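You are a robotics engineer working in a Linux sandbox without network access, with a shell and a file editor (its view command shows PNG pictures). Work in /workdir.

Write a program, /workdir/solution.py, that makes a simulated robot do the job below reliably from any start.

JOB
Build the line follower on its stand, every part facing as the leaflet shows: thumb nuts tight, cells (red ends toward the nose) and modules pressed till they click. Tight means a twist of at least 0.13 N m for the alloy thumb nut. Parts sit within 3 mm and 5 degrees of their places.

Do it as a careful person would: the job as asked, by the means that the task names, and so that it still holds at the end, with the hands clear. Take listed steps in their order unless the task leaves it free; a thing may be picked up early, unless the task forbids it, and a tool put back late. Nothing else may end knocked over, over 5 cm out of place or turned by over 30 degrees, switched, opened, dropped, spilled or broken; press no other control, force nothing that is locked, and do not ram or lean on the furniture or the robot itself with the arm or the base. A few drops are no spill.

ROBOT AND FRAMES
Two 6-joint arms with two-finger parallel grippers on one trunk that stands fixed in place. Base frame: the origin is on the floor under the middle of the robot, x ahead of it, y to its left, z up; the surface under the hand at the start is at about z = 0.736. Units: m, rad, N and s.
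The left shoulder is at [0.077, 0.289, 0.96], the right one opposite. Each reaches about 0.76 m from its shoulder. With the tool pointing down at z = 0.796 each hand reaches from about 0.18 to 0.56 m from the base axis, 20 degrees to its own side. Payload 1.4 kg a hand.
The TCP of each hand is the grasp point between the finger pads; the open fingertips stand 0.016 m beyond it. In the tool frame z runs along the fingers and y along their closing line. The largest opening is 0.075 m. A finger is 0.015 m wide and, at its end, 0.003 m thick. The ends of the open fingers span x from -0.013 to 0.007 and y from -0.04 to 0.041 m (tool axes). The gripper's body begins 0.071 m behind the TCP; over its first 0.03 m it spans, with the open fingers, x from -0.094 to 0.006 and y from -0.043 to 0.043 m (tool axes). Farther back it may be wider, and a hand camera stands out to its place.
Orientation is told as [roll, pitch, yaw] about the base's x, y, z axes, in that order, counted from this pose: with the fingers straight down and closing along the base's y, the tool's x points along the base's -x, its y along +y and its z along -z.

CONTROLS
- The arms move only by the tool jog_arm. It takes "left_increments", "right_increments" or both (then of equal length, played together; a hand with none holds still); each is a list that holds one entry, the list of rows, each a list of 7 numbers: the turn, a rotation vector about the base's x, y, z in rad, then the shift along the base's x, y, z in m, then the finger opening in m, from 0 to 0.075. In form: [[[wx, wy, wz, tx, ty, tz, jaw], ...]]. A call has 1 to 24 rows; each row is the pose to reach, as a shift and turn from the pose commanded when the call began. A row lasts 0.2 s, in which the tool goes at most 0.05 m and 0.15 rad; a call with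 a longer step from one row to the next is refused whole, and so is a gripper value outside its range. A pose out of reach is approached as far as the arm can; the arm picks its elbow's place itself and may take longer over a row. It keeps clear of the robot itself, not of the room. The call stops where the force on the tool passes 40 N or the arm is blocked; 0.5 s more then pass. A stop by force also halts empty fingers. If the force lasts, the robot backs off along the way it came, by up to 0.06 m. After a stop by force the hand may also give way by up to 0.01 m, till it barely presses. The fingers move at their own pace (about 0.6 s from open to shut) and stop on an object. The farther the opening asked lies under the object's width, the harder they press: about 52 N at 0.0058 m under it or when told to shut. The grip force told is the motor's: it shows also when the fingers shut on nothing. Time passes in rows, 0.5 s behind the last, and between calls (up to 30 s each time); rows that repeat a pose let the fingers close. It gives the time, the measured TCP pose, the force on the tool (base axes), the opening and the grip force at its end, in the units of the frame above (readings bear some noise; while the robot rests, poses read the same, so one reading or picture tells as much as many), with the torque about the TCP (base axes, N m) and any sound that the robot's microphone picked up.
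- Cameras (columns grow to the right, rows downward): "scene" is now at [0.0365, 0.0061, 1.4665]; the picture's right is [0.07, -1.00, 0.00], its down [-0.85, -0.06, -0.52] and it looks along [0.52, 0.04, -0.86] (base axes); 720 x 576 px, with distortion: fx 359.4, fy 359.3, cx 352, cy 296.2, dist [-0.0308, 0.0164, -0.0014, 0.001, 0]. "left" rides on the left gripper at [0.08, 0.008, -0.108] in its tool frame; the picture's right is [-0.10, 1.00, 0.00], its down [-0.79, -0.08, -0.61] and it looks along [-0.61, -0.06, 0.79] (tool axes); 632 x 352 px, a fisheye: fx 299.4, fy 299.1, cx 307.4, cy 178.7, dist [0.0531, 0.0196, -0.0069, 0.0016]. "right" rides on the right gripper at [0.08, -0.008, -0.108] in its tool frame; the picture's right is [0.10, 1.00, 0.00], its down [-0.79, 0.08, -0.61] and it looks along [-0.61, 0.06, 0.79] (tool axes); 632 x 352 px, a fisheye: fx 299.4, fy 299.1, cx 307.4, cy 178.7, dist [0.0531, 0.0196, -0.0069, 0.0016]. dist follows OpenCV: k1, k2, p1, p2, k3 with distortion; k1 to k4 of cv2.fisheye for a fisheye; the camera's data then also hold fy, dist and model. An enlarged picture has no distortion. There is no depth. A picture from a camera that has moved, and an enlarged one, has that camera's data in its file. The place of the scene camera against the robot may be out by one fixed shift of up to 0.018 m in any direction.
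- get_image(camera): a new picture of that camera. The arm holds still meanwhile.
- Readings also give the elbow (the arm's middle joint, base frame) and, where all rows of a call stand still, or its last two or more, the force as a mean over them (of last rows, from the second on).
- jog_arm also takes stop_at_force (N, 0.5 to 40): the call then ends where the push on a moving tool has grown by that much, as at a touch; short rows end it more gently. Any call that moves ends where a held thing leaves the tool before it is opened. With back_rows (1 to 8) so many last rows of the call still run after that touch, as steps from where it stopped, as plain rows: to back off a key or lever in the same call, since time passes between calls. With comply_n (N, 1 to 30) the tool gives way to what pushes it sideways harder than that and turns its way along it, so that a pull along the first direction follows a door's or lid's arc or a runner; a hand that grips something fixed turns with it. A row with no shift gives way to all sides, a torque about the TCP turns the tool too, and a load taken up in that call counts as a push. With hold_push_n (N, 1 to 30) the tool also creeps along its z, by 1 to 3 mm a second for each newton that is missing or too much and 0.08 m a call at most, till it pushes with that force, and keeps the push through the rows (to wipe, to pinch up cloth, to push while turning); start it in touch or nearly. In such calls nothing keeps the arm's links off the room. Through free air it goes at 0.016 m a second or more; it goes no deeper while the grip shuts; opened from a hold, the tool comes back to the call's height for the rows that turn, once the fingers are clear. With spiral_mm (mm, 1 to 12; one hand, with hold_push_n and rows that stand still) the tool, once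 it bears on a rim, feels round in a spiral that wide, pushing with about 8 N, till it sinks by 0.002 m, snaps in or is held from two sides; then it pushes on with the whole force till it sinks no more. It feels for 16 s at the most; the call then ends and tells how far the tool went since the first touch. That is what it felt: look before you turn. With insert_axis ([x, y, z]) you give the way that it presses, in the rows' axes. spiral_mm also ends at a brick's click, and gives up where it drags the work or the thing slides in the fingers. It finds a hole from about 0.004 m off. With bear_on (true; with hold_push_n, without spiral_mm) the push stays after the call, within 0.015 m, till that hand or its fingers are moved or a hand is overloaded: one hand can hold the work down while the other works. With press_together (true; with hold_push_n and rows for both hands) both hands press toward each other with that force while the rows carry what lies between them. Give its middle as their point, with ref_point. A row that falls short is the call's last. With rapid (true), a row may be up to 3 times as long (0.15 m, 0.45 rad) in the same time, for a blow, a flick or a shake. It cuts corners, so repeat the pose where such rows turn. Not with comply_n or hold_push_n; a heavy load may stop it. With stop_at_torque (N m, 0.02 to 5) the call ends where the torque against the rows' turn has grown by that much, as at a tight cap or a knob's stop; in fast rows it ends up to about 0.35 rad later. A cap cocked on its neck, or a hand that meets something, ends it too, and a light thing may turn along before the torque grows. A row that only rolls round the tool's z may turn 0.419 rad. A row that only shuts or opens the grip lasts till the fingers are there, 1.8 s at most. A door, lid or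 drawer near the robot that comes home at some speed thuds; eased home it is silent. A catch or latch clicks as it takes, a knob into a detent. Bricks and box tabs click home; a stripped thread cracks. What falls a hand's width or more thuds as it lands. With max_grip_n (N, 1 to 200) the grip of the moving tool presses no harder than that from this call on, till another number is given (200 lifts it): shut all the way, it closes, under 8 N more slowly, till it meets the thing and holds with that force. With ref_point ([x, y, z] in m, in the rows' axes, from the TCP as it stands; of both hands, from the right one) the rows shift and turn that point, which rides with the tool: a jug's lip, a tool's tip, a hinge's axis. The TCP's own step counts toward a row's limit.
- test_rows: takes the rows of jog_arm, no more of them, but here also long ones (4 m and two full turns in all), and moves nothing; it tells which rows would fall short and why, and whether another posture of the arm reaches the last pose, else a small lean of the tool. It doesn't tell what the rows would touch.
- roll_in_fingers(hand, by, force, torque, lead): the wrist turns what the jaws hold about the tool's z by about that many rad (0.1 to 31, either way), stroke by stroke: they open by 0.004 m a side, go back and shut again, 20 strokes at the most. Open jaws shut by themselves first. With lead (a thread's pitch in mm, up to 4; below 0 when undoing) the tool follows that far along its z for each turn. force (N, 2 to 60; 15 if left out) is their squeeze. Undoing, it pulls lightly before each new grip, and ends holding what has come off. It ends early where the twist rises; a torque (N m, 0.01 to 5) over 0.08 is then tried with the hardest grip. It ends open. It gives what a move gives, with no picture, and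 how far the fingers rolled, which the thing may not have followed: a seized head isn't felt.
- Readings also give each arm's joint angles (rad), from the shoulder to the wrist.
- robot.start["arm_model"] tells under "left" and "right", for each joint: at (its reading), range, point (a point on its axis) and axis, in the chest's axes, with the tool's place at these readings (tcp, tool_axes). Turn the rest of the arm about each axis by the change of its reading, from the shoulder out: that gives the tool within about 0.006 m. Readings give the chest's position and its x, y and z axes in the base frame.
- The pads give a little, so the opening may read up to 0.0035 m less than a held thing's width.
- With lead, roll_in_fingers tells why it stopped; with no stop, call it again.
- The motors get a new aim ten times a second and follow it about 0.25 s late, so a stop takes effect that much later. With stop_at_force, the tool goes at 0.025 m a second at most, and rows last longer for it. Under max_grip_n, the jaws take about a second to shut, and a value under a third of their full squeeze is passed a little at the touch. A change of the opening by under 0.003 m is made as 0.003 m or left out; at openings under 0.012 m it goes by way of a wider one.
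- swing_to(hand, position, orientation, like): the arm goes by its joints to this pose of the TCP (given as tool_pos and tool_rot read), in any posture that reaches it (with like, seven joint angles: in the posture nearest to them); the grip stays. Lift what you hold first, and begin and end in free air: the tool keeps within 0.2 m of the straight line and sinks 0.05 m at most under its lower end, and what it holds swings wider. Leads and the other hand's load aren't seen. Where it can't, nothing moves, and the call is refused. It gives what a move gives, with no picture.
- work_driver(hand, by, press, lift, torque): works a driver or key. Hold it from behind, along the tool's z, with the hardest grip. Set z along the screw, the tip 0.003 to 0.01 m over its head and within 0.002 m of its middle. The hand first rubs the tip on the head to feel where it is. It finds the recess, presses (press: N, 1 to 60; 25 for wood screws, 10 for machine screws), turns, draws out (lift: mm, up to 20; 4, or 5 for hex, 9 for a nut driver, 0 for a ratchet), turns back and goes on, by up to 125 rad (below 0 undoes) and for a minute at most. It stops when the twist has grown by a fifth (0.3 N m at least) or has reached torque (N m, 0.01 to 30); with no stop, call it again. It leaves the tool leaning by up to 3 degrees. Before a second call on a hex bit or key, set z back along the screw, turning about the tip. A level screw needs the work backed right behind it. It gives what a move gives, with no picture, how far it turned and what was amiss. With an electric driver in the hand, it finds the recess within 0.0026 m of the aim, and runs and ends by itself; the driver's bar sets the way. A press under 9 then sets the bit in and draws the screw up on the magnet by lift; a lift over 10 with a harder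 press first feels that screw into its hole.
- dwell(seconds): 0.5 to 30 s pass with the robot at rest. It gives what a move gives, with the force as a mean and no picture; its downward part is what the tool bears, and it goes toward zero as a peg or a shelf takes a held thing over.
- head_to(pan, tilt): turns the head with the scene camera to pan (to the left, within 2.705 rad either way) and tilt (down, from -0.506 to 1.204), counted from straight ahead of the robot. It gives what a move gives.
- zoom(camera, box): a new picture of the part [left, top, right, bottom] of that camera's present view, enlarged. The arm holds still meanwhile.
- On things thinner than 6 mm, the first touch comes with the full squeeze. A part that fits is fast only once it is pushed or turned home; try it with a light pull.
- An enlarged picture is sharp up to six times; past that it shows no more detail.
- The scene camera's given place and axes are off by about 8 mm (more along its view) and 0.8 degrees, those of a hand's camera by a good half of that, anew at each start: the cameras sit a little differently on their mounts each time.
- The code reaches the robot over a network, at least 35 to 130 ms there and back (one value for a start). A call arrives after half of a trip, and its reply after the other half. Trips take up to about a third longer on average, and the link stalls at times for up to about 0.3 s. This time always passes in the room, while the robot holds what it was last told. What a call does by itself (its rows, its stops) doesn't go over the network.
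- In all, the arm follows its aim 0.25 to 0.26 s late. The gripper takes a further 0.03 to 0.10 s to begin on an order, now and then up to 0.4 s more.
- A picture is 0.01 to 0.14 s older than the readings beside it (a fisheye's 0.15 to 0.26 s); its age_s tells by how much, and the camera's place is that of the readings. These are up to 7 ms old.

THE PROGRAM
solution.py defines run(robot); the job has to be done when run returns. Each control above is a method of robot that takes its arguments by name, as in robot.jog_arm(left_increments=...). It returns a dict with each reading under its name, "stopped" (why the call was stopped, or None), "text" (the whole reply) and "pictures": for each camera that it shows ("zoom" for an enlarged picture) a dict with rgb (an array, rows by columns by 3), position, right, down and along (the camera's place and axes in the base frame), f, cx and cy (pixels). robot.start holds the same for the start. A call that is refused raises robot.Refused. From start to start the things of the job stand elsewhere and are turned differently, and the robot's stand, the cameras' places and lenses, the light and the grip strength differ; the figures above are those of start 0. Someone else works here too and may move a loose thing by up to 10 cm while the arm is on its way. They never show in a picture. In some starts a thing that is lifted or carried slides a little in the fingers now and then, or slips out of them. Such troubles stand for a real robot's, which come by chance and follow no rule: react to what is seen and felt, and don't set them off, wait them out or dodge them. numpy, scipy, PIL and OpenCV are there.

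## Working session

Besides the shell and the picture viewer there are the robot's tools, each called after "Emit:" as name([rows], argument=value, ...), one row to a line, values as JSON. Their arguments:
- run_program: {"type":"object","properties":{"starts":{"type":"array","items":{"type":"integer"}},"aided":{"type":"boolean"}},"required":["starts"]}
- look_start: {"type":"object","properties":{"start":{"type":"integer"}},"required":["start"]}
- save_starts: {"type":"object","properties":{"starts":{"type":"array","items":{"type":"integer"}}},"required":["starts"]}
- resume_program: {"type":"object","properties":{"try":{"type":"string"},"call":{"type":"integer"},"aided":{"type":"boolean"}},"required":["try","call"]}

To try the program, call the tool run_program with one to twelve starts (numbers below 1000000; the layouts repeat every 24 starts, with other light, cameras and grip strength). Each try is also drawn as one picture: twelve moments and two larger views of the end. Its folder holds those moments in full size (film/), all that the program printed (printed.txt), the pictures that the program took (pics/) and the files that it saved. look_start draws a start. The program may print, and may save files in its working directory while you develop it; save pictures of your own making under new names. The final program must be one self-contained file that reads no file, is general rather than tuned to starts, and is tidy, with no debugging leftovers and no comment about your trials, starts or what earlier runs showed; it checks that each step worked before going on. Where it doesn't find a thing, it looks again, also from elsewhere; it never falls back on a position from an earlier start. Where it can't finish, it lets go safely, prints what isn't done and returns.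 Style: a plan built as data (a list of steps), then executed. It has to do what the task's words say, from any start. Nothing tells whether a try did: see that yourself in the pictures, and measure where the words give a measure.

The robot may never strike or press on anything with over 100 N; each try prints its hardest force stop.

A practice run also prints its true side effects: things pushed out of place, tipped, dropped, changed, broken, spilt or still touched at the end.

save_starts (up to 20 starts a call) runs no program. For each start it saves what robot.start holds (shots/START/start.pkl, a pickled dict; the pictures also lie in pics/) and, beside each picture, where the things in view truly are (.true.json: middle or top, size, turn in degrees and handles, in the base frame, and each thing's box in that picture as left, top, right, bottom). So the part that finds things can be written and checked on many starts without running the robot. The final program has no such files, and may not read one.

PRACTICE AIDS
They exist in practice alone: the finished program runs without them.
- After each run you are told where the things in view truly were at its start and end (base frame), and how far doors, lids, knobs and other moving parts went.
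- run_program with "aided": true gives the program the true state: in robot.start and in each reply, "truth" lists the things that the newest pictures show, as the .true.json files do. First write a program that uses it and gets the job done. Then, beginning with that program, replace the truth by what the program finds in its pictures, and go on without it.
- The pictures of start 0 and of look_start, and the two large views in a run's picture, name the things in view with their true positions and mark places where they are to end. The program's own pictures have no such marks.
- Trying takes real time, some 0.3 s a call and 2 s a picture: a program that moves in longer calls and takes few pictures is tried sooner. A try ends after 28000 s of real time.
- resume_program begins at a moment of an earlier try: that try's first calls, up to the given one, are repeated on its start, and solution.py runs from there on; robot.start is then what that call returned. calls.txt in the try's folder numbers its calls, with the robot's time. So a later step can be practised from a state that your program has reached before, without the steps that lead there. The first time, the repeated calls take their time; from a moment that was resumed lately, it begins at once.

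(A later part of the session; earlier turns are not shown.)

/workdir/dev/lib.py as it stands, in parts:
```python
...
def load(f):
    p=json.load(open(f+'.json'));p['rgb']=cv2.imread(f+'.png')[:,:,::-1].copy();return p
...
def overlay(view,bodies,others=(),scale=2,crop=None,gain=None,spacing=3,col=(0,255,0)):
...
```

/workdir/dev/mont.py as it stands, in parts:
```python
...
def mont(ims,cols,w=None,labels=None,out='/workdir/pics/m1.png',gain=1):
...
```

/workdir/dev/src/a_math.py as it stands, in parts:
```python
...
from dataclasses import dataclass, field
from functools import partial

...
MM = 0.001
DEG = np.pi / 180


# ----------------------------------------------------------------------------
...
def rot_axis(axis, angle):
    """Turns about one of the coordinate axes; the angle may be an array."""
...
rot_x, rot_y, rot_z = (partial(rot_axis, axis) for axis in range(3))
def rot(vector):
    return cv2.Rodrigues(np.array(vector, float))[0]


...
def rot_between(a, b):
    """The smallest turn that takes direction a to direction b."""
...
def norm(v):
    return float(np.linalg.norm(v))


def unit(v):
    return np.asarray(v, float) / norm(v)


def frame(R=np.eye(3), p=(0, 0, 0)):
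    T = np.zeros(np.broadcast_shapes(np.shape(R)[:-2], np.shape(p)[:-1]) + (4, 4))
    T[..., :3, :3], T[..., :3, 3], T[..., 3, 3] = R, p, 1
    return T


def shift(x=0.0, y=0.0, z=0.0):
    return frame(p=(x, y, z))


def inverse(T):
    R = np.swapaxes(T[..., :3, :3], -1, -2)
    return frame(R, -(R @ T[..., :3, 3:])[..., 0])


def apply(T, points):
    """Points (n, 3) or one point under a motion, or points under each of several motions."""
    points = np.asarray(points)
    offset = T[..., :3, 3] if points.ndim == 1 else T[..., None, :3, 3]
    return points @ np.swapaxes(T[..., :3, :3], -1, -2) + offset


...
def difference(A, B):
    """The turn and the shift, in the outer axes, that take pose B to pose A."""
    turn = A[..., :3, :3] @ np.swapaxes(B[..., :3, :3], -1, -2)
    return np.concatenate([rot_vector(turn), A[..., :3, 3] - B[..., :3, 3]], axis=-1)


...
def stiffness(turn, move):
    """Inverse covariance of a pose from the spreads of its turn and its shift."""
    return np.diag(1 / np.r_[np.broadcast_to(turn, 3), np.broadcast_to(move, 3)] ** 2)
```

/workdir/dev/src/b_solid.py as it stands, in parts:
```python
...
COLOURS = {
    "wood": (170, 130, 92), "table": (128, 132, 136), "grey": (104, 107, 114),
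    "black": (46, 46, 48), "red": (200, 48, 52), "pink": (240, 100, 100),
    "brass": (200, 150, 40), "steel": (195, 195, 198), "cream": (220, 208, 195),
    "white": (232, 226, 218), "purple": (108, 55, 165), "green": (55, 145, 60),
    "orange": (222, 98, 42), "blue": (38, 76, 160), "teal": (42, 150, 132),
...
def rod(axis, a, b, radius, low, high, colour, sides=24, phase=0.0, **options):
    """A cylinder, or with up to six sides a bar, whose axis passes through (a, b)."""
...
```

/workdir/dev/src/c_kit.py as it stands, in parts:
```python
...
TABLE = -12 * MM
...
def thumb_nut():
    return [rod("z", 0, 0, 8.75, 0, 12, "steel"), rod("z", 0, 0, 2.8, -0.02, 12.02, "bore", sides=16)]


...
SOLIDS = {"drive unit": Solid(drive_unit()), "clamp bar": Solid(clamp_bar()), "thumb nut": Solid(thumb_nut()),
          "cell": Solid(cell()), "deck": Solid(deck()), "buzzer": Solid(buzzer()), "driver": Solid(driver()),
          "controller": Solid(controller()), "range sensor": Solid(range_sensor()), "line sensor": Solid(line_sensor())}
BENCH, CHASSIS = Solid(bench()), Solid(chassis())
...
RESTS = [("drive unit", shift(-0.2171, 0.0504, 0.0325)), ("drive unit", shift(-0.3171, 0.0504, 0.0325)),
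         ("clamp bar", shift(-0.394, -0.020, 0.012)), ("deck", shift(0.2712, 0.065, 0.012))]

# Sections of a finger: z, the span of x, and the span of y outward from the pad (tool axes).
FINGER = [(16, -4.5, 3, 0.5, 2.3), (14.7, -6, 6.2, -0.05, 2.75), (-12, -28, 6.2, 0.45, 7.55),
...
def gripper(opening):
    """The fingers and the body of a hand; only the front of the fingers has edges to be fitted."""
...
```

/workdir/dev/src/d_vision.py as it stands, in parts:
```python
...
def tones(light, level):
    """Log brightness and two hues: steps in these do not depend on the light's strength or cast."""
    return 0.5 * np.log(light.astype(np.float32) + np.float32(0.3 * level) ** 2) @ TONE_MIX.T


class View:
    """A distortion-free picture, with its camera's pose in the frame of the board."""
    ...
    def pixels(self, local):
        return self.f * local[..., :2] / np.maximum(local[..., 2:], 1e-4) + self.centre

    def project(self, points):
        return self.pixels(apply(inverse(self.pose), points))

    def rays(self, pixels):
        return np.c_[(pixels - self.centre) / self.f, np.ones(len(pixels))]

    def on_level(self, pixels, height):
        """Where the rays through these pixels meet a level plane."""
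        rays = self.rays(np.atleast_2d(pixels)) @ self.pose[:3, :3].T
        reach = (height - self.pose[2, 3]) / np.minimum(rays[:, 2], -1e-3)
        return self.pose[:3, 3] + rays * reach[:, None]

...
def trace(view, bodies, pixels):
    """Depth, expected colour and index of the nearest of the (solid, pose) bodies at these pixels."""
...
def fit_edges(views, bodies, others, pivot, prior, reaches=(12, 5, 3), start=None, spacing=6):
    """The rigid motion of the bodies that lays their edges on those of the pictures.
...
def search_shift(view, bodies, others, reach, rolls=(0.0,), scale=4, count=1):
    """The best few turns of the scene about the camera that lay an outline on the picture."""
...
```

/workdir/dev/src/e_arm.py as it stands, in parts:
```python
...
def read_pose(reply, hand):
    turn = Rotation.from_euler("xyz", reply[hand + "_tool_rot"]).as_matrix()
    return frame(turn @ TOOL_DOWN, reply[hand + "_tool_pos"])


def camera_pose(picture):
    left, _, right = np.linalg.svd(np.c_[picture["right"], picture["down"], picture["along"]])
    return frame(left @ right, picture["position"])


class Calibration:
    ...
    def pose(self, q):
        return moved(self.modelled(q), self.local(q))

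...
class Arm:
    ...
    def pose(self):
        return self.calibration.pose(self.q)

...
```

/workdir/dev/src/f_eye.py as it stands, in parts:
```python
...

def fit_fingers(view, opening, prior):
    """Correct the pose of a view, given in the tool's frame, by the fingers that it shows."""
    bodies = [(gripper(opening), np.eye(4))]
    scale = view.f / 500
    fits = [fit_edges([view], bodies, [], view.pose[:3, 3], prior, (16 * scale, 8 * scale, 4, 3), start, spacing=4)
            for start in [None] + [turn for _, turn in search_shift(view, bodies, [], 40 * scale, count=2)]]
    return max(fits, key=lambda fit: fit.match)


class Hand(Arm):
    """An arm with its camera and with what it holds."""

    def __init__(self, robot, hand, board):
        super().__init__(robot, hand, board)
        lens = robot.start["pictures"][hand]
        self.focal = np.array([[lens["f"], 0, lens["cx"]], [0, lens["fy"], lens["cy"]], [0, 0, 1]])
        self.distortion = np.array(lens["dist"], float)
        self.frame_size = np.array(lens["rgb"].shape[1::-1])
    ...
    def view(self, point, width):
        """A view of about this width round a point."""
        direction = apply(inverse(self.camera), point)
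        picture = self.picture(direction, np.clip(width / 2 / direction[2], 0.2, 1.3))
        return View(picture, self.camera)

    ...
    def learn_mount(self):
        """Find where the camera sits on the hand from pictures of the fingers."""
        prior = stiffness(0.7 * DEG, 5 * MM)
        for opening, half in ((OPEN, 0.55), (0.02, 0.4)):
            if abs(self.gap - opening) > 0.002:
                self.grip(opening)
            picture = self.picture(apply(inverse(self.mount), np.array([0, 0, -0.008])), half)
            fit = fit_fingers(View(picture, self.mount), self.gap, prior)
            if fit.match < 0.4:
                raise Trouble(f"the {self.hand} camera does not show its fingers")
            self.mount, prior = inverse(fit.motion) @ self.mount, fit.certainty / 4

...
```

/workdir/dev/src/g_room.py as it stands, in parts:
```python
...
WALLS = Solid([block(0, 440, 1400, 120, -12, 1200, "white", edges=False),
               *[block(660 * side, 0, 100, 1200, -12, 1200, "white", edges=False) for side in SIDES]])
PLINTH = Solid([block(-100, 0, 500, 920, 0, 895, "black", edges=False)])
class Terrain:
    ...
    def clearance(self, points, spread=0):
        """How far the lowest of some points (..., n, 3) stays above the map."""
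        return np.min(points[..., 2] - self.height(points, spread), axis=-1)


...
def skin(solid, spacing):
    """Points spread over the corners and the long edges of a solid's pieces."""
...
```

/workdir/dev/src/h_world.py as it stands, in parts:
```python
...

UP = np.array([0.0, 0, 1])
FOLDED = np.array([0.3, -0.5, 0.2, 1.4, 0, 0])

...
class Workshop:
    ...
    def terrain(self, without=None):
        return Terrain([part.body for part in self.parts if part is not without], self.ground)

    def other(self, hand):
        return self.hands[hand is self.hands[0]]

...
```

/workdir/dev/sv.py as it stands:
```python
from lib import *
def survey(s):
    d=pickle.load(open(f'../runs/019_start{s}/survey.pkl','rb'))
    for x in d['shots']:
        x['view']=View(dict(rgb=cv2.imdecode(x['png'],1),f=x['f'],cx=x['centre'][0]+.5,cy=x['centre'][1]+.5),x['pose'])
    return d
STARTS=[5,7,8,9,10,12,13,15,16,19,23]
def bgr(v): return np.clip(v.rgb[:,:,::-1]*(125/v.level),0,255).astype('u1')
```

View /workdir/pics/m1.png

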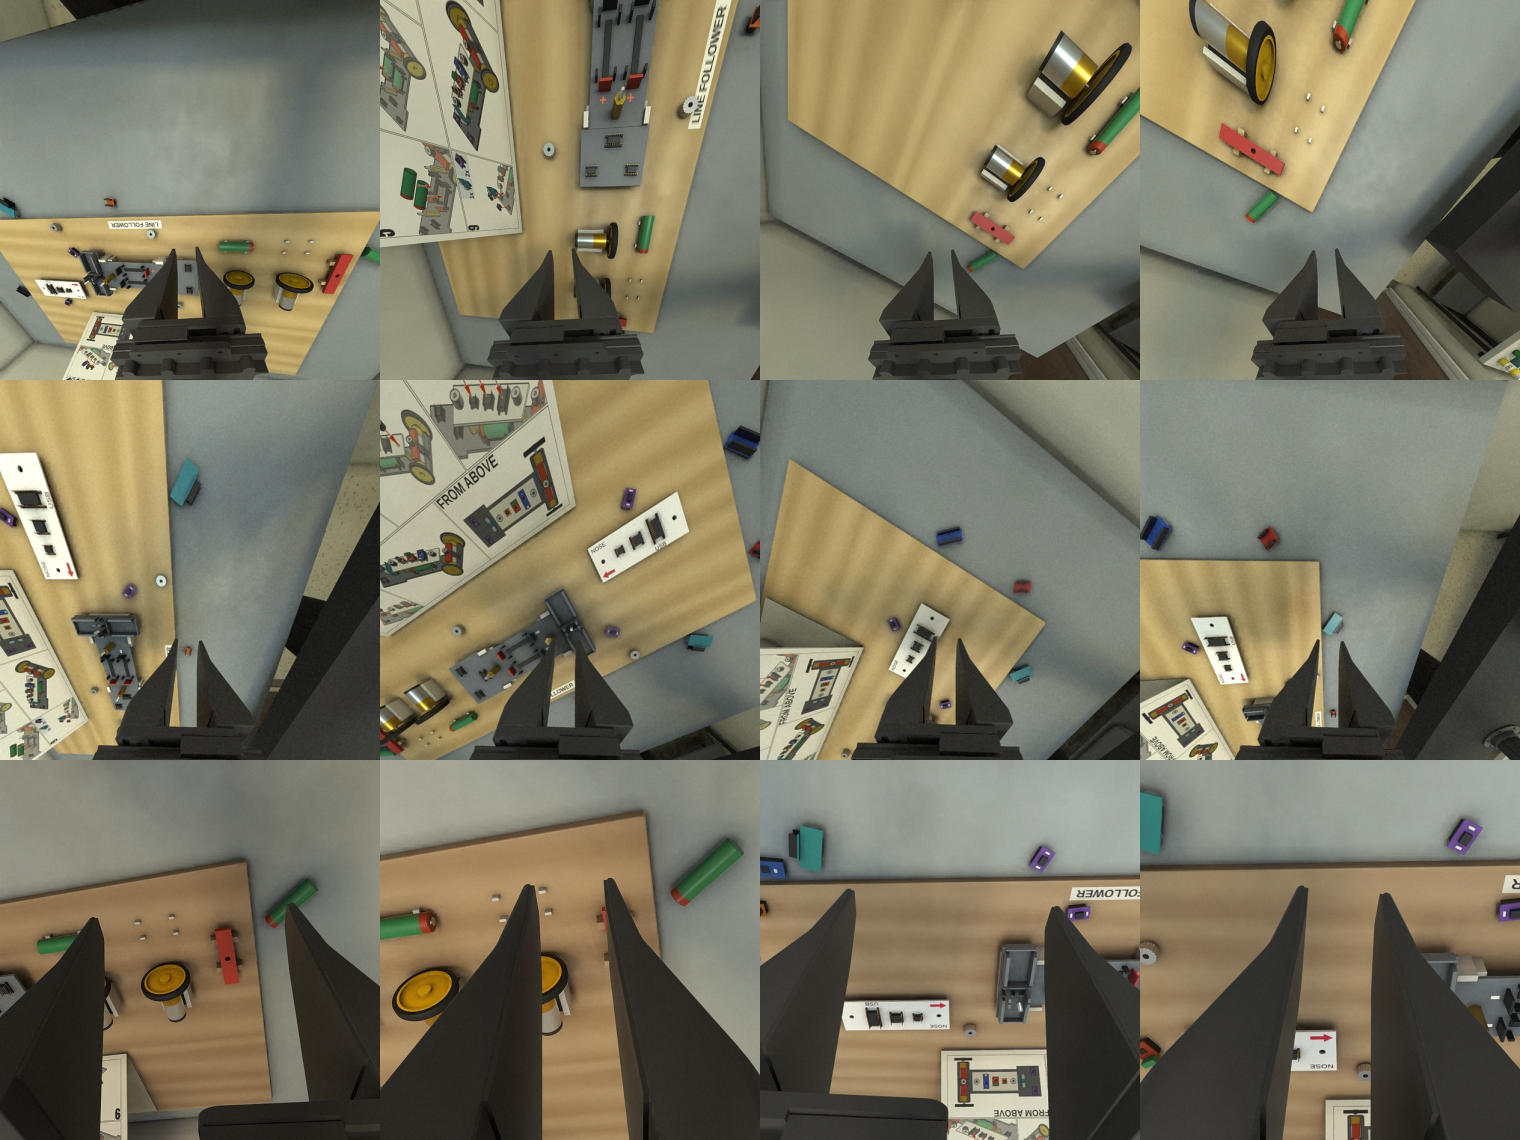

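```bash
cd /workdir/dev; python3 - <<'E'
from sv import *
L=pickle.load(open('../runs/019_start4/log.pkl','rb'))
print([(n,e.get('right_finger_gap'),e.get('left_finger_gap')) for n,k,e,t in L])
st=L[0][2];ims=[]
for hand,files in(('left',('002','004')),('right',('006','008'))):
  mount=inverse(read_pose(st,hand))@camera_pose(st['pictures'][hand]);prior=stiffness(.7*DEG,5*MM);m0=mount
  for f,gap in zip(files,(.075,.02)):
    v=View(load(f'../runs/019_start4/pics/{f}_zoom'),mount)
    fit=fit_fingers(v,gap,prior);mount,prior=inverse(fit.motion)@mount,fit.certainty/4;print(hand,fit.match,difference(mount,m0)*[57,57,57,1e3,1e3,1e3])
    v.pose=mount;ims.append(overlay(v,[(gripper(gap),np.eye(4))],scale=1))
mont(ims[2:],2,600)
E
```

```text
[('start', 0.075, 0.075), ('zoom', None, None), ('zoom', None, None), ('jog_arm', 0.075, 0.0201), ('zoom', None, None), ('zoom', None, None), ('jog_arm', 0.0198, 0.0201), ('zoom', None, None)]
left 0.8848387703068428 [ 0.018 -0.456 -0.467  0.273 -1.305  6.992]
left 0.8802064662949253 [-0.13  -0.292 -0.639  0.01  -1.88   6.834]
right 0.5070534400439796 [ 0.037 -0.413  0.761 -1.768  3.402 -0.531]
right 0.039986204893612216 [-2.07   1.363 -0.708 -5.691 -3.485 -2.849]
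```

View /workdir/pics/m1.png

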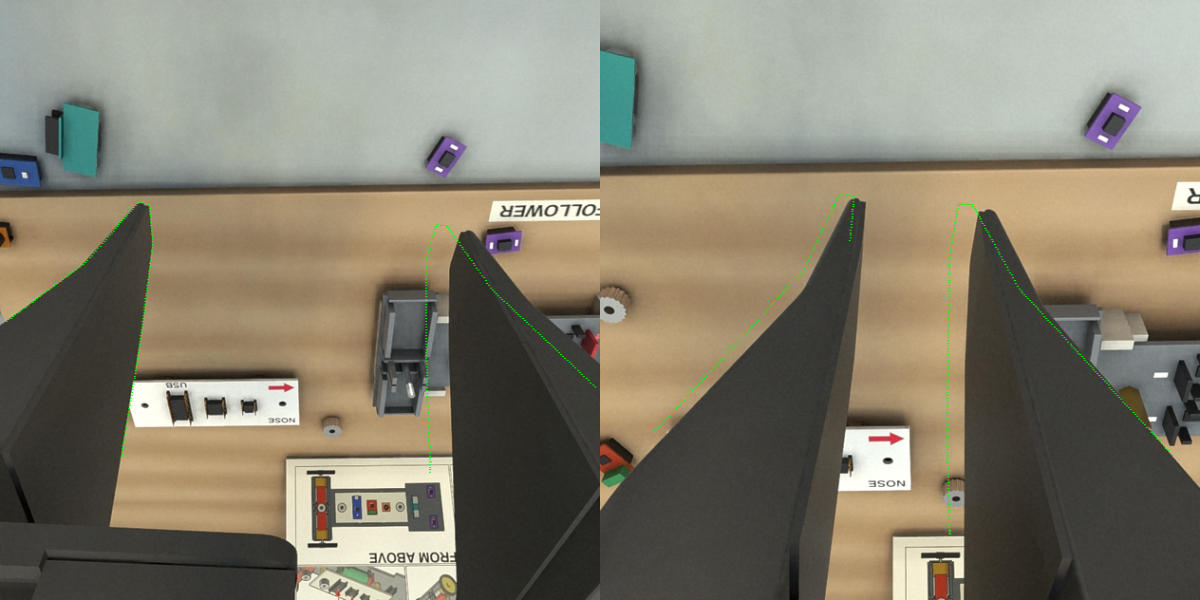

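```bash
cd /workdir/dev; python3 - <<'E'
p='src/f_eye.py';s=open(p).read()
a=s.index('def fit_fingers');b=s.index('class Hand')
s=s[:a]+'''def fit_fingers(view, opening, prior):
    """Correct the pose of a view, given in the tool's frame, by the fingers that it shows."""
    fingers, scale, fits = gripper(opening), view.f / 500, []
    for nearer in (0, 7, -7, 14, -14):
        start = shift(*(-nearer * MM * view.pose[:3, 2]))
        for _, turn in search_shift(view, [(fingers, start)], [], 50 * scale, count=2):
            fits.append(fit_edges([view], [(fingers, np.eye(4))], [], view.pose[:3, 3], prior,
                                  (24 * scale, 16 * scale, 8 * scale, 4, 3), turn @ start, spacing=4))
        if max(fit.match for fit in fits) > 0.75:
            break
    return max(fits, key=lambda fit: fit.match)


'''+s[b:]
s=s.replace("if fit.match < 0.4:","if fit.match < 0.55:")
open(p,'w').write(s)
E
python3 - <<'E'
from sv import *
for r in sorted(glob.glob('../runs/019*')):
 st=pickle.load(open(r+'/log.pkl','rb'))[0][2];o=[]
 for hand,files in(('left',('002','004')),('right',('006','008'))):
  mount=inverse(read_pose(st,hand))@camera_pose(st['pictures'][hand]);prior=stiffness(.7*DEG,5*MM);m0=mount
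  for f,gap in zip(files,(.075,.02)):
    if not os.path.exists(f'{r}/pics/{f}_zoom.png'): continue
    p=load(f'{r}/pics/{f}_zoom');v=View(p,mount)
    if not 500<v.f<850: continue
    fit=fit_fingers(v,gap,prior);mount,prior=inverse(fit.motion)@mount,fit.certainty/4;o.append(round(fit.match,2))
 print(r[-3:],*o,end=' | ')
ims=[];lab=[]
for s in (7,15,8,13):
    d=survey(s)
    for x in d['shots']:
        if x['tag']=='close' and d['things'][x['of']]['kind']=='thumb nut':
            ims.append(bgr(x['view'])[196:436,196:436]);lab.append(f"{s} t{d['things'][x['of']]['tilt']}")
mont(ims[:18],6,240,lab)
E
```

```text
t10 0.93 0.92 0.84 0.84 | t12 0.85 0.91 0.98 | t13 0.93 0.93 0.9 0.81 | t15 0.89 0.87 0.96 0.97 | t16 0.93 0.96 0.86 0.88 | t19 0.88 0.91 0.97 | t23 0.96 0.84 0.92 | rt4 0.88 0.88 0.92 0.9 | rt5 0.96 0.92 0.9 | rt7 0.9 0.75 0.96 0.99 | rt8 0.91 0.87 0.98 0.95 | rt9 0.96 0.94 0.95 | 
```

View /workdir/pics/m1.png

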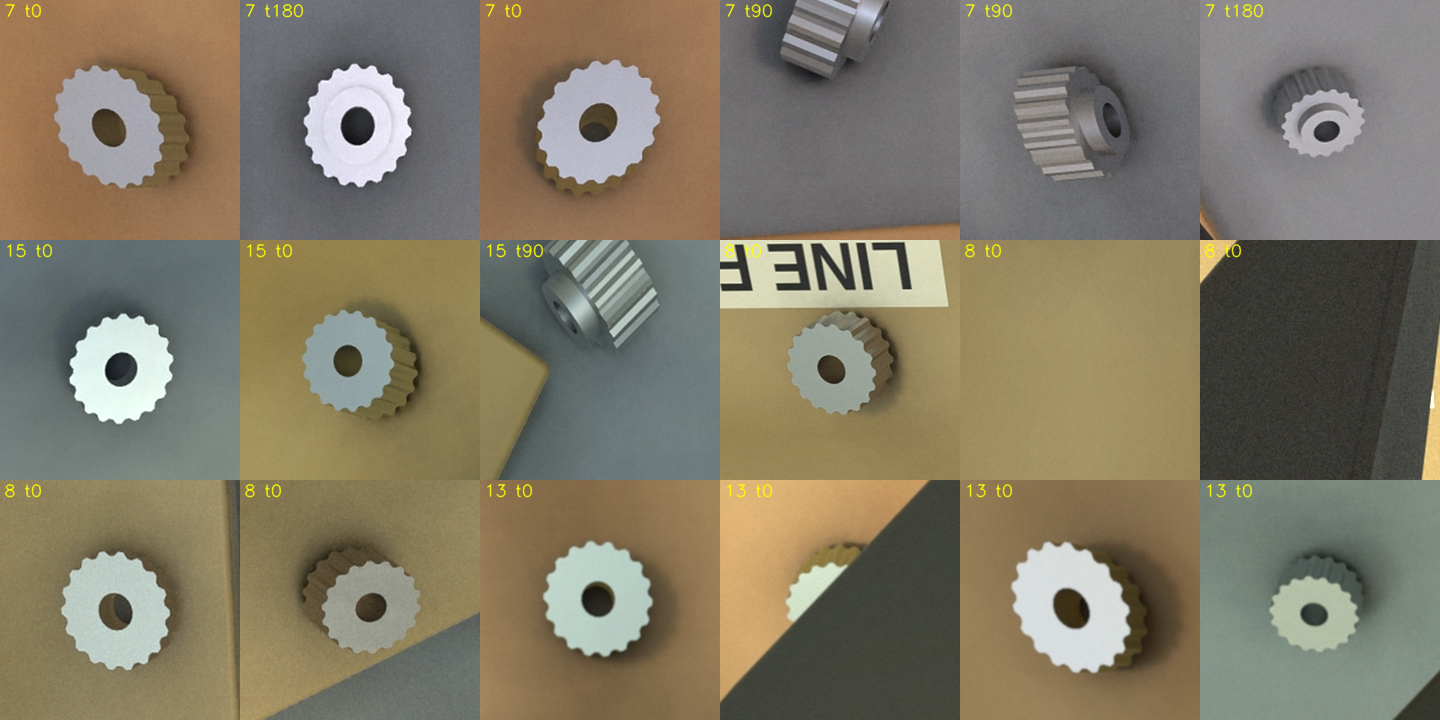

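```bash
cd /workdir/dev; python3 - <<'E'
p='src/c_kit.py';s=open(p).read()
s=s.replace('''    return [rod("z", 0, 0, 8.75, 0, 12, "steel"), rod("z", 0, 0, 2.8, -0.02, 12.02, "bore", sides=16)]''','''    return [rod("z", 0, 0, 8.75, 3, 12, "steel"), rod("z", 0, 0, 5.55, 0, 3, "steel"),
            rod("z", 0, 0, 2.75, -0.02, 12.02, "bore", sides=16)]''')
s=s.replace('''# Sections of a finger''','''
def spins(axis, count):
    return frame(rot_axis(axis, np.arange(count) * 2 * np.pi / count))


# The motions that leave a part looking and working the same.
SYMMETRIES = {kind: spins(2, 1) for kind in SOLIDS} | {
    "thumb nut": spins(2, 24), "cell": spins(0, 36), "drive unit": spins(1, 36),
    "line sensor": spins(2, 2), "buzzer": spins(2, 2),
    "clamp bar": np.vstack([spins(2, 2), spins(2, 2) @ frame(rot_y(np.pi), (0, 0, 0.006))])}


@cache
def stances(kind):
    """The turns in which a part can lie on a flat top, each with whether it lies there firmly."""
    solid = SOLIDS[kind]
    masses = [ConvexHull(piece.corners).volume for piece in solid.pieces]
    corners = solid.corners - np.average([piece.corners.mean(0) for piece in solid.pieces], axis=0, weights=masses)
    around = rot_z(np.arange(24) * np.pi / 12)
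    downs, found = [], []
    for down in sorted(ConvexHull(corners).equations[:, :3], key=lambda down: np.max(corners @ down)):
        R = rot_between(down, -UP)
        heights = [-np.min(corners @ R.T @ (around @ rot_x(tip)[2]).T, axis=0).max() for tip in (0, 7 * DEG, 18 * DEG)]
        known = any(np.max(SYMMETRIES[kind][:, :3, :3] @ other @ down) > np.cos(9 * DEG) for other in downs)
        if not known and heights[1] > heights[0] - 0.1 * MM:
            downs.append(down)
            found.append((R, heights[2] > heights[0] - 0.1 * MM))
    return found


# Sections of a finger''')
open(p,'w').write(s)
p='src/a_math.py';s=open(p).read()
s=s.replace('from functools import partial','from functools import cache, partial').replace('DEG = np.pi / 180\n','DEG = np.pi / 180\nUP = np.array([0.0, 0, 1])\n')
open(p,'w').write(s)
p='src/h_world.py';s=open(p).read()
s=s.replace('UP = np.array([0.0, 0, 1])\n','')
open(p,'w').write(s)
E
cat > src/g_sight.py <<'E'
# ----------------------------------------------------------------------------
# Noticing things on the bench and telling what they are
# ----------------------------------------------------------------------------

MAIN_COLOURS = {"drive unit": "yellow", "clamp bar": "red", "deck": "white", "cell": "green", "buzzer": "orange",
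                "driver": "red", "controller": "blue", "range sensor": "teal", "line sensor": "purple"}


class Novelty:
    """How a picture, at a coarser scale, differs from the known bodies in it."""

    def __init__(self, view, bodies, scale, window):
        self.view, self.scale = view, scale
        small = cv2.resize(view.smooth(0.3 * scale), None, fx=1 / scale, fy=1 / scale, interpolation=cv2.INTER_AREA)
        self.shape = small.shape[:2]
        self.pixels = (np.indices(self.shape)[::-1].transpose(1, 2, 0) + 0.5) * scale - 0.5
        depth, colour, owner = trace(view, bodies, self.pixels.reshape(-1, 2))
        self.points = apply(view.pose, view.rays(self.pixels.reshape(-1, 2)) * depth[:, None]).reshape(small.shape)
        self.depth, self.owner = depth.reshape(self.shape), owner.reshape(self.shape)
        self.expected = tones(colour ** 2, 110).reshape(small.shape)
        self.bare, change = np.zeros(self.shape, bool), tones(small, view.level) - self.expected
        lighting = np.zeros_like(change) + np.median(change[self.owner >= 0], axis=0)
        for level in (0, TABLE):
            flat = ((np.abs(self.points[..., 2] - level) < 0.1 * MM) & (self.owner == 0)).astype(np.uint8)
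            inner = cv2.erode(flat, np.ones((3, 3))) > 0
            if inner.sum() > 60:
                self.bare |= inner
                lighting[flat > 0] = self.background(change, inner, window)[flat > 0]
        self.change = change - lighting
        self.surprise = self.oddness(self.change)

    @staticmethod
    def oddness(change):
        """Shadows make a surface darker, and hardly change its hue."""
        light = change[..., 0] / np.where(change[..., 0] > 0, 0.06, 0.16)
        return np.sqrt(light ** 2 + np.sum(change[..., 1:] ** 2, axis=-1) / (0.035 + 0.1 * np.abs(change[..., 0])) ** 2)

    def background(self, change, mask, window):
        smooth = np.zeros_like(change) + np.median(change[mask], axis=0)
        for width, tolerance in ((2 * window, 6), (window, 3), (window, 2)):
            weight = (mask / (1 + (self.oddness(change - smooth) / tolerance) ** 4)).astype(np.float32)[..., None]
            blurred = cv2.GaussianBlur(np.dstack([(change - smooth) * weight, weight]), (0, 0), width)
            smooth += blurred[..., :3] / (blurred[..., 3:] + 0.02)
        return smooth

    def spots(self):
        """The middles of the patches on the bare bench that stand out, the plainest first."""
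        odd = cv2.morphologyEx((self.bare & (self.surprise > 2.2)).astype(np.uint8), cv2.MORPH_CLOSE, np.ones((3, 3)))
        count, labels = cv2.connectedComponents(odd)
        area = (self.depth * self.scale / self.view.f / MM) ** 2
        found = []
        for label in range(1, count):
            patch = labels == label
            weight = np.sum(area[patch] * np.minimum(self.surprise[patch], 6))
            floor = self.points[patch].mean(0)
            if weight > 150 and patch.sum() > 3 and norm(floor - self.view.pose[:3, 3]) < 0.45:
                found.append((weight, self.view.on_level(self.pixels[patch].mean(0), floor[2] + 0.007)[0]))
        return sorted(found, key=lambda item: -item[0])

    def evidence(self, at, colours):
        """For places (rows, columns) of the picture, how much better some colours explain them than the bench does."""
        change = self.change[at]
        meant = tones(colours ** 2, 110) - self.expected[at]
        miss = (change - meant) / np.array([0.4, 0.14, 0.14])
        miss[..., 1:] /= 1 + 1.2 * np.linalg.norm(meant[..., 1:], axis=-1, keepdims=True)
        plain = np.where(self.bare[at], self.surprise[at], np.minimum(self.surprise[at] / 3, 2.5))
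        return np.log((1 + np.minimum(plain, 8) ** 2 / 2) / (2 + np.minimum(np.sum(miss ** 2, axis=-1), 40)))

    def score(self, solid, pose, reach=0):
        """The evidence (mm2) for a body, at the best of its shifts by some pixels, and that shift."""
        at = (self.view.project(apply(pose, solid.corners)) + 0.5) / self.scale
        low, high = (np.clip(end, 0, self.shape[::-1]).astype(int) for end in (at.min(0), at.max(0) + 1))
        places = np.mgrid[low[1]:high[1], low[0]:high[0]].reshape(2, -1)
        depth, colour, owner = trace(self.view, [(solid, pose)], self.pixels[tuple(places)])
        shown = (owner == 0) & (depth < self.depth[tuple(places)] + 0.004)
        if not shown.any():
            return -np.inf, np.zeros(2)
        steps = np.mgrid[-reach:reach + 1, -reach:reach + 1].reshape(2, -1, 1)
        at = np.clip(places[:, None, shown] + steps, 0, np.array(self.shape)[:, None, None] - 1)
        totals = self.evidence(tuple(at), colour[shown]).sum(1) * (depth[shown].mean() * self.scale / self.view.f / MM) ** 2
        return totals.max(), steps[::-1, totals.argmax(), 0] * self.scale


@cache
def outer_points(kind):
    return skin(SOLIDS[kind], 0.004)


def lying(kind, R, place, terrain):
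    """The pose of a part, turned so, that rests on the terrain with its middle over a place."""
    pose = frame(R, np.r_[place[:2], 0] - R @ SOLIDS[kind].middle)
    return shift(z=-terrain.clearance(apply(pose, outer_points(kind)))) @ pose


def on_sight_line(kind, R, view, pixel, terrain):
    """Likewise, with its middle seen at a pixel."""
    height = terrain.height(view.on_level(pixel, 0.005)[0]) + 0.007
    for share in (1, 0.5):
        pose = lying(kind, R, view.on_level(pixel, height)[0], terrain)
        height += share * (apply(pose, SOLIDS[kind].middle)[2] - height)
    return frame(R, view.on_level(pixel, height)[0] - R @ SOLIDS[kind].middle)


def likely_turns(kind, place, terrain):
    """The turns in which a part may lie at a place; at a step it may lean down it."""
    ring = rot_z(np.arange(16) * np.pi / 8)[:, :, 0]
    heights = terrain.height(place + ring * 0.8 * norm(SOLIDS[kind].high - SOLIDS[kind].middle))
    leans = [np.eye(3)]
    if np.ptp(heights) > 0.004:
        uphill = unit((heights - heights.mean()) @ ring + 1e-9)
        leans += [rot(np.cross(uphill, UP) * angle * DEG) for angle in (13, 27, 40)]
    turns = []
    for R, _ in stances(kind):
        same = sum(norm(R @ S[:3, :3] @ R.T @ UP - UP) < 0.01 for S in SYMMETRIES[kind])
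        turns += [lean @ rot_z(yaw) @ R for yaw in np.arange(0, 2 * np.pi / same - 0.01, 15 * DEG) for lean in leans]
    return turns


@dataclass
class Finding:
    kind: str
    pose: np.ndarray
    evidence: float
    match: float

    @property
    def worth(self):
        return self.evidence * (0.3 + self.match) if self.evidence > 0 else self.evidence


def examine(novelty, others, kind, pose, terrain, rough=True):
    """Fit a part that lies on the terrain to a picture, beginning at a guess of its pose."""
    solid, view = SOLIDS[kind], novelty.view
    per_mm = view.f * MM / norm(pose[:3, 3] - view.pose[:3, 3])
    for reaches in ((max(2.4 * per_mm, 9), 7), (5, 3))[not rough:]:
        flat = np.ptp(terrain.height(apply(pose, outer_points(kind)))) < MM
        level = flat and max(R[2] @ S[:3, :3] @ pose[2, :3] for R, _ in stances(kind) for S in SYMMETRIES[kind]) > 0.997
        prior = stiffness(np.array([0.3, 0.3, 8] if level else [5, 5, 8]) * DEG, np.array([3, 3, 0.15 if level else 1]) * MM)
        fit = fit_edges([view], [(solid, pose)], others, apply(pose, solid.middle), prior, reaches, spacing=4)
        pose = fit.motion @ pose
    return Finding(kind, pose, novelty.score(solid, pose)[0], fit.match)


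def identify(novelty, others, place, kinds, terrain):
    """What lies near a place in a close view: the findings, the best first."""
    view, guesses = novelty.view, []
    seen_at = np.linalg.norm(novelty.pixels - view.project(place), axis=2) * norm(place - view.pose[:3, 3]) / view.f
    for kind in kinds:
        solid = SOLIDS[kind]
        near = np.nonzero(seen_at < norm(solid.high - solid.middle) + 0.006)
        colours = np.array([COLOURS[piece.colour] for piece in solid.pieces], float)
        gains = novelty.evidence(near, np.vstack([colours, 0.6 * colours])[:, None]).max(0).clip(0)
        main = np.array(COLOURS[MAIN_COLOURS.get(kind, "steel")], float)
        if gains.sum() < 10 or kind in MAIN_COLOURS and novelty.evidence(near, 0.8 * main).clip(0).sum() < 0.1 * gains.sum():
            continue
        pixel = np.average(novelty.pixels[near], axis=0, weights=gains)
        for R in likely_turns(kind, view.on_level(pixel, place[2])[0], terrain):
            pose = on_sight_line(kind, R, view, pixel, terrain)
            score, step = novelty.score(solid, pose, 2)
            guesses.append((score, kind, R, pixel + step))
    chosen = []
    for _, kind, R, pixel in sorted(guesses, key=lambda guess: -guess[0])[:40]:
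        if len(chosen) < 8 and not any(kind == other[0] and norm(R - other[1]) < 0.45 for other in chosen):
            pixel = pixel + novelty.score(SOLIDS[kind], on_sight_line(kind, R, view, pixel, terrain), 3)[1]
            chosen.append((kind, R, on_sight_line(kind, R, view, pixel, terrain)))
    return sorted((examine(novelty, others, kind, pose, terrain) for kind, _, pose in chosen), key=lambda f: -f.worth)
E
cat > u1.py <<'E'
from sv import *
for k in SOLIDS: print(k,[(round(np.degrees(np.arccos(np.clip(R[2,2],-1,1)))),round(np.degrees(np.arctan2(R[2,1],R[2,0]))),int(f)) for R,f in stances(k)])
for s in STARTS:
    d=survey(s);room=[(WALLS,np.eye(4)),(PLINTH,d['room'])];known=[(BENCH,np.eye(4)),(CHASSIS,np.eye(4))]+[(SOLIDS[k],p) for k,p in RESTS]+room
    T=[t for t in d['things'].values() if t['kind'] not in('chassis','drive unit','clamp bar','deck')];best={id(t):[] for t in T};false=[];t0=time.time()
    for x in d['shots']:
        if x['tag']!='wide':continue
        n=Novelty(x['view'],known+[(gripper(x['gap']),x['tool'])],2,8)
        for w,p in n.spots():
            t=min(T,key=lambda t:norm(t['at']-p))
            if norm(t['at']-p)<.02+.015*(t['kind']=='cell'): best[id(t)].append(w)
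            else: false.append((int(w),*np.round(p[:2]*1e3).astype(int).tolist()))
    print(s,len(T),'%.1fs'%(time.time()-t0),'weak',[(t['kind'],np.round(best[id(t)]).tolist()) for t in T if max(best[id(t)]+[0])<700],'false',len(false),sorted(false)[::-1][:4])
E
python3 u1.py
```

```text
drive unit [(90, 90, 1), (85, -164, 1), (90, -90, 1)]
clamp bar [(180, 180, 1), (90, 0, 1), (90, -90, 0)]
thumb nut [(180, 180, 1), (0, 0, 1), (43, -143, 0), (90, 98, 1)]
cell [(143, 90, 1), (90, 180, 1), (90, 0, 0)]
deck [(0, 0, 1), (180, 180, 1)]
buzzer [(104, 0, 1), (104, 90, 1), (90, 90, 1), (90, 0, 1), (180, 180, 1), (80, 90, 0), (123, 52, 0), (123, 142, 0), (123, 37, 0), (123, 128, 0), (0, 0, 1)]
driver [(158, 90, 1), (0, 0, 1), (104, 180, 1), (104, 0, 1), (90, 180, 1), (90, 0, 1), (65, -90, 1), (100, -90, 1), (90, -90, 0), (65, 90, 1), (90, 90, 0)]
controller [(177, -90, 1), (0, 0, 1), (145, 0, 0), (145, 180, 0), (89, 0, 1), (89, 180, 1)]
range sensor [(90, 0, 1), (99, 180, 1), (168, 0, 1), (0, 0, 1), (44, 90, 1), (44, -90, 1), (90, 83, 0), (90, -83, 0)]
line sensor [(180, 180, 1), (138, 180, 1), (0, 0, 1), (82, 0, 1), (71, 90, 1)]
5 11 0.9s weak [] false 22 [(1885, 361, 362), (1204, -333, 364), (914, -237, 9), (908, -135, 6)]
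7 11 0.8s weak [] false 25 [(24034, 195, 276), (2764, 418, -378), (1705, 21, 40), (1663, 282, 35)]
8 11 0.9s weak [] false 27 [(11785, 205, 268), (2289, 284, 35), (1028, 133, 51), (811, -135, -1)]
9 11 0.9s weak [('thumb nut', [])] false 36 [(24850, 194, 275), (22589, -200, 270), (3249, -43, -365), (3115, -207, -363)]
10 11 0.9s weak [('thumb nut', [407.0, 532.0, 376.0])] false 31 [(15220, 200, 269), (3160, 445, -19), (3112, 282, -377), (2445, 231, -378)]
12 11 0.9s weak [] false 36 [(19716, 201, 267), (15876, -201, 264), (3924, 308, 25), (1771, -487, -376)]
13 11 0.9s weak [] false 29 [(25200, -197, 268), (5052, -133, 6), (2114, 346, 363), (1429, 19, -63)]
15 11 0.9s weak [] false 27 [(29146, -192, 271), (27744, 198, 269), (2693, 133, 153), (2045, 26, 41)]
16 11 0.8s weak [] false 24 [(6374, 212, 239), (2679, -244, -376), (1755, 131, 17), (1065, -385, -22)]
19 11 0.8s weak [('line sensor', []), ('thumb nut', []), ('thumb nut', []), ('controller', []), ('driver', []), ('buzzer', []), ('range sensor', [])] false 22 [(4044, -24, -135), (1813, -345, 364), (1127, 424, -383), (1008, -135, 4)]
23 11 0.8s weak [] false 37 [(5284, 211, 199), (3015, 134, 10), (1554, 8, 40), (1449, 29, 41)]
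```

```bash
cd /workdir/dev; ./L 019_start19 150 | grep orient; python3 - <<'E'
from sv import *
ims=[]
for s,idx in((19,(4,5,6)),(9,(0,4,5))):
    d=survey(s);room=[(WALLS,np.eye(4)),(PLINTH,d['room'])];known=[(BENCH,np.eye(4)),(CHASSIS,np.eye(4))]+[(SOLIDS[k],p) for k,p in RESTS]+room
    W=[x for x in d['shots'] if x['tag']=='wide']
    for i in idx:
        x=W[i];v=x['view'];im=overlay(v,known[:-2],scale=1)
        n=Novelty(v,known+[(gripper(x['gap']),x['tool'])],2,8)
        for w,p in n.spots(): cv2.circle(im,v.project(p).astype(int).tolist(),12,(0,0,255),1)
        for t in d['things'].values(): cv2.drawMarker(im,v.project(t['at']).clip(-99,999).astype(int).tolist(),(255,0,255),0,8)
        ims.append(im)
mont(ims,3,480)
E
```

```text
[10 12s] orient 0.72 769.55 [-0.39 2.28 -1.01 -2.5 7.39 -2.08] cam [-151.89 -181.06 286.86]
[15 16s] orient 0.72 833.2 [-0.2 -0.33 0.04 2.34 0.55 -0.35] cam [-184.67 48.19 289.04]
[19 20s] orient 0.51 331.37 [-0.58 -0.28 0.11 4.31 -1.27 -2.48] cam [-364.41 48.93 285.9]
[22 24s] orient 0.5 251.7 [0.25 0. 0.11 -3.48 2.21 0.73] cam [-384.16 -114.23 290.18]
[25 29s] orient 0.78 896.47 [-0.02 0.52 1.89 -1.5 8.81 -2.11] cam [548.31 -347.94 380.91]
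[31 32s] orient 0.79 844.01 [-0.04 -0.01 -0.01 -0.4 -0.56 0.3] cam [557.96 -348.45 382.93]
[38 36s] orient 0.79 332.66 [-0.24 -0. -0.09 -0.55 -0.89 1.43] cam [559.52 -347.7 382.96]
[44 38s] orient 0.8 476.11 [0.13 -0.1 0.02 0.24 0.27 -0.62] cam [565.74 -352.69 382.46]
```

View /workdir/pics/m1.png

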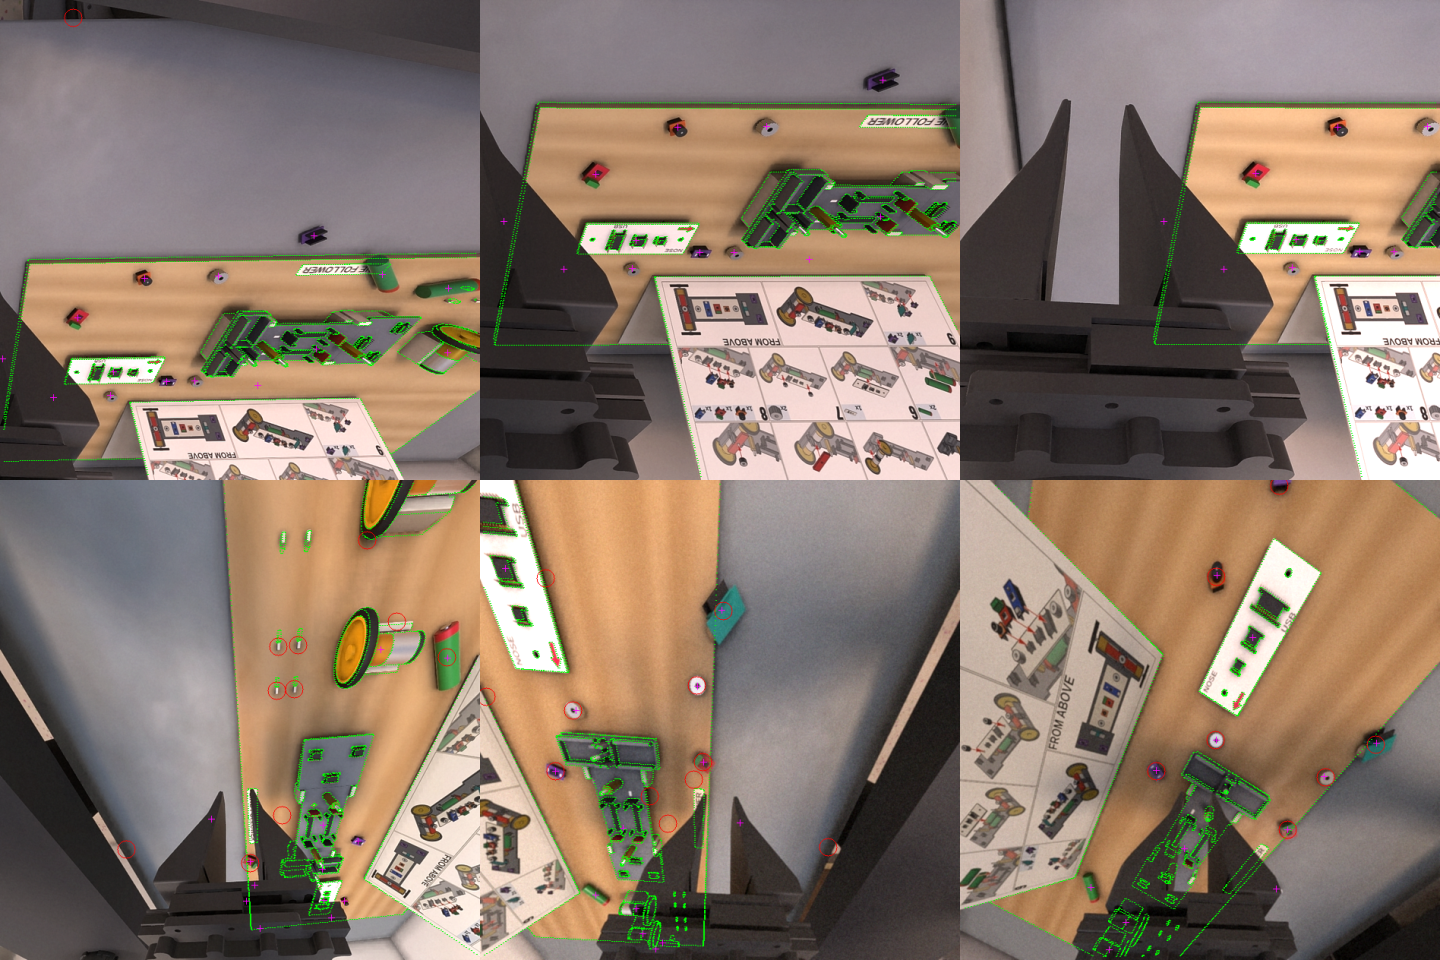

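```bash
cd /workdir/dev; ./L 019_start19 150 | grep "travel right" | head -3; python3 - <<'E'
from sv import *
L=pickle.load(open('../runs/019_start19/log.pkl','rb'))
print(L[0][2]['right_joint angles'],L[0][2]['right_tool_pos'])
for i in (8,24): print(L[i][0],len(L[i][1]['right_increments'][0]),L[i][2]['text'].split('\n')[0][:400],[l for l in L[i][2]['text'].split('\n') if not l.startswith(('left','right','time','chest','head'))], L[i][2]['right_joint angles'],np.round(L[i][1]['right_increments'][0][-1],3))
d=survey(9);room=[(WALLS,np.eye(4)),(PLINTH,d['room'])];known=[(BENCH,np.eye(4)),(CHASSIS,np.eye(4))]+[(SOLIDS[k],p) for k,p in RESTS]+room
W=[x for x in d['shots'] if x['tag']=='wide'];ims=[]
for i in (4,5):
    x=W[i];n=Novelty(x['view'],known+[(gripper(x['gap']),x['tool'])],2,8)
    ims.append(np.dstack([n.bare*80,np.clip(n.surprise*40,0,255)*n.bare,np.clip(n.surprise*40,0,255)]).astype('u1'))
def ortho(v,x0,x1,y0,y1,z,s=2):
    X,Y=np.meshgrid(np.arange(x0,x1,1/s),np.arange(y1,y0,-1/s));at=v.project(np.dstack([X,Y,0*X+z])*MM).astype('f4');return cv2.remap(bgr(v),at,None,cv2.INTER_CUBIC)
for s in (9,12):
    v=[x for x in survey(s)['shots'] if x['tag']=='wide'][0]['view'];im=ortho(v,-360,-160,-130,70,6)
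    for k in range(0,400,40): im[k,::4]=(0,0,255);im[::4,k]=(0,0,255)
    ims.append(im)
mont(ims,4,400)
E
```

```text
[8 10s] travel right 11 to [539.79 -284.16 277.99] miss [-26.72 7.89 16.18 75.16 46.57 -59.3] None
[13 14s] travel right 11 to [539.89 -284.26 276.49] miss [-27.07 8.12 16.2 75.26 46.46 -60.8] None
[17 18s] travel right 11 to [541.25 -282.65 273.49] miss [-27.77 8.57 16.24 76.62 48.08 -63.8] None
[-0.415, 0.108, 0.0, 1.703, 1.344, 1.58, -0.405] [0.2871, -0.4207, 0.9827]
jog_arm 12 time: 9.7 [] [-0.415, 0.124, 0.0, 1.506, 1.524, 1.58, -0.403] [-0.061 -0.502 -0.284 -0.052  0.07   0.103  0.02 ]
jog_arm 21 time: 29.3 [] [-0.414, 0.164, 0.0, 1.494, 1.527, 1.592, -0.415] [ 0.33   0.603 -0.139  0.162  0.307 -0.178  0.02 ]
```

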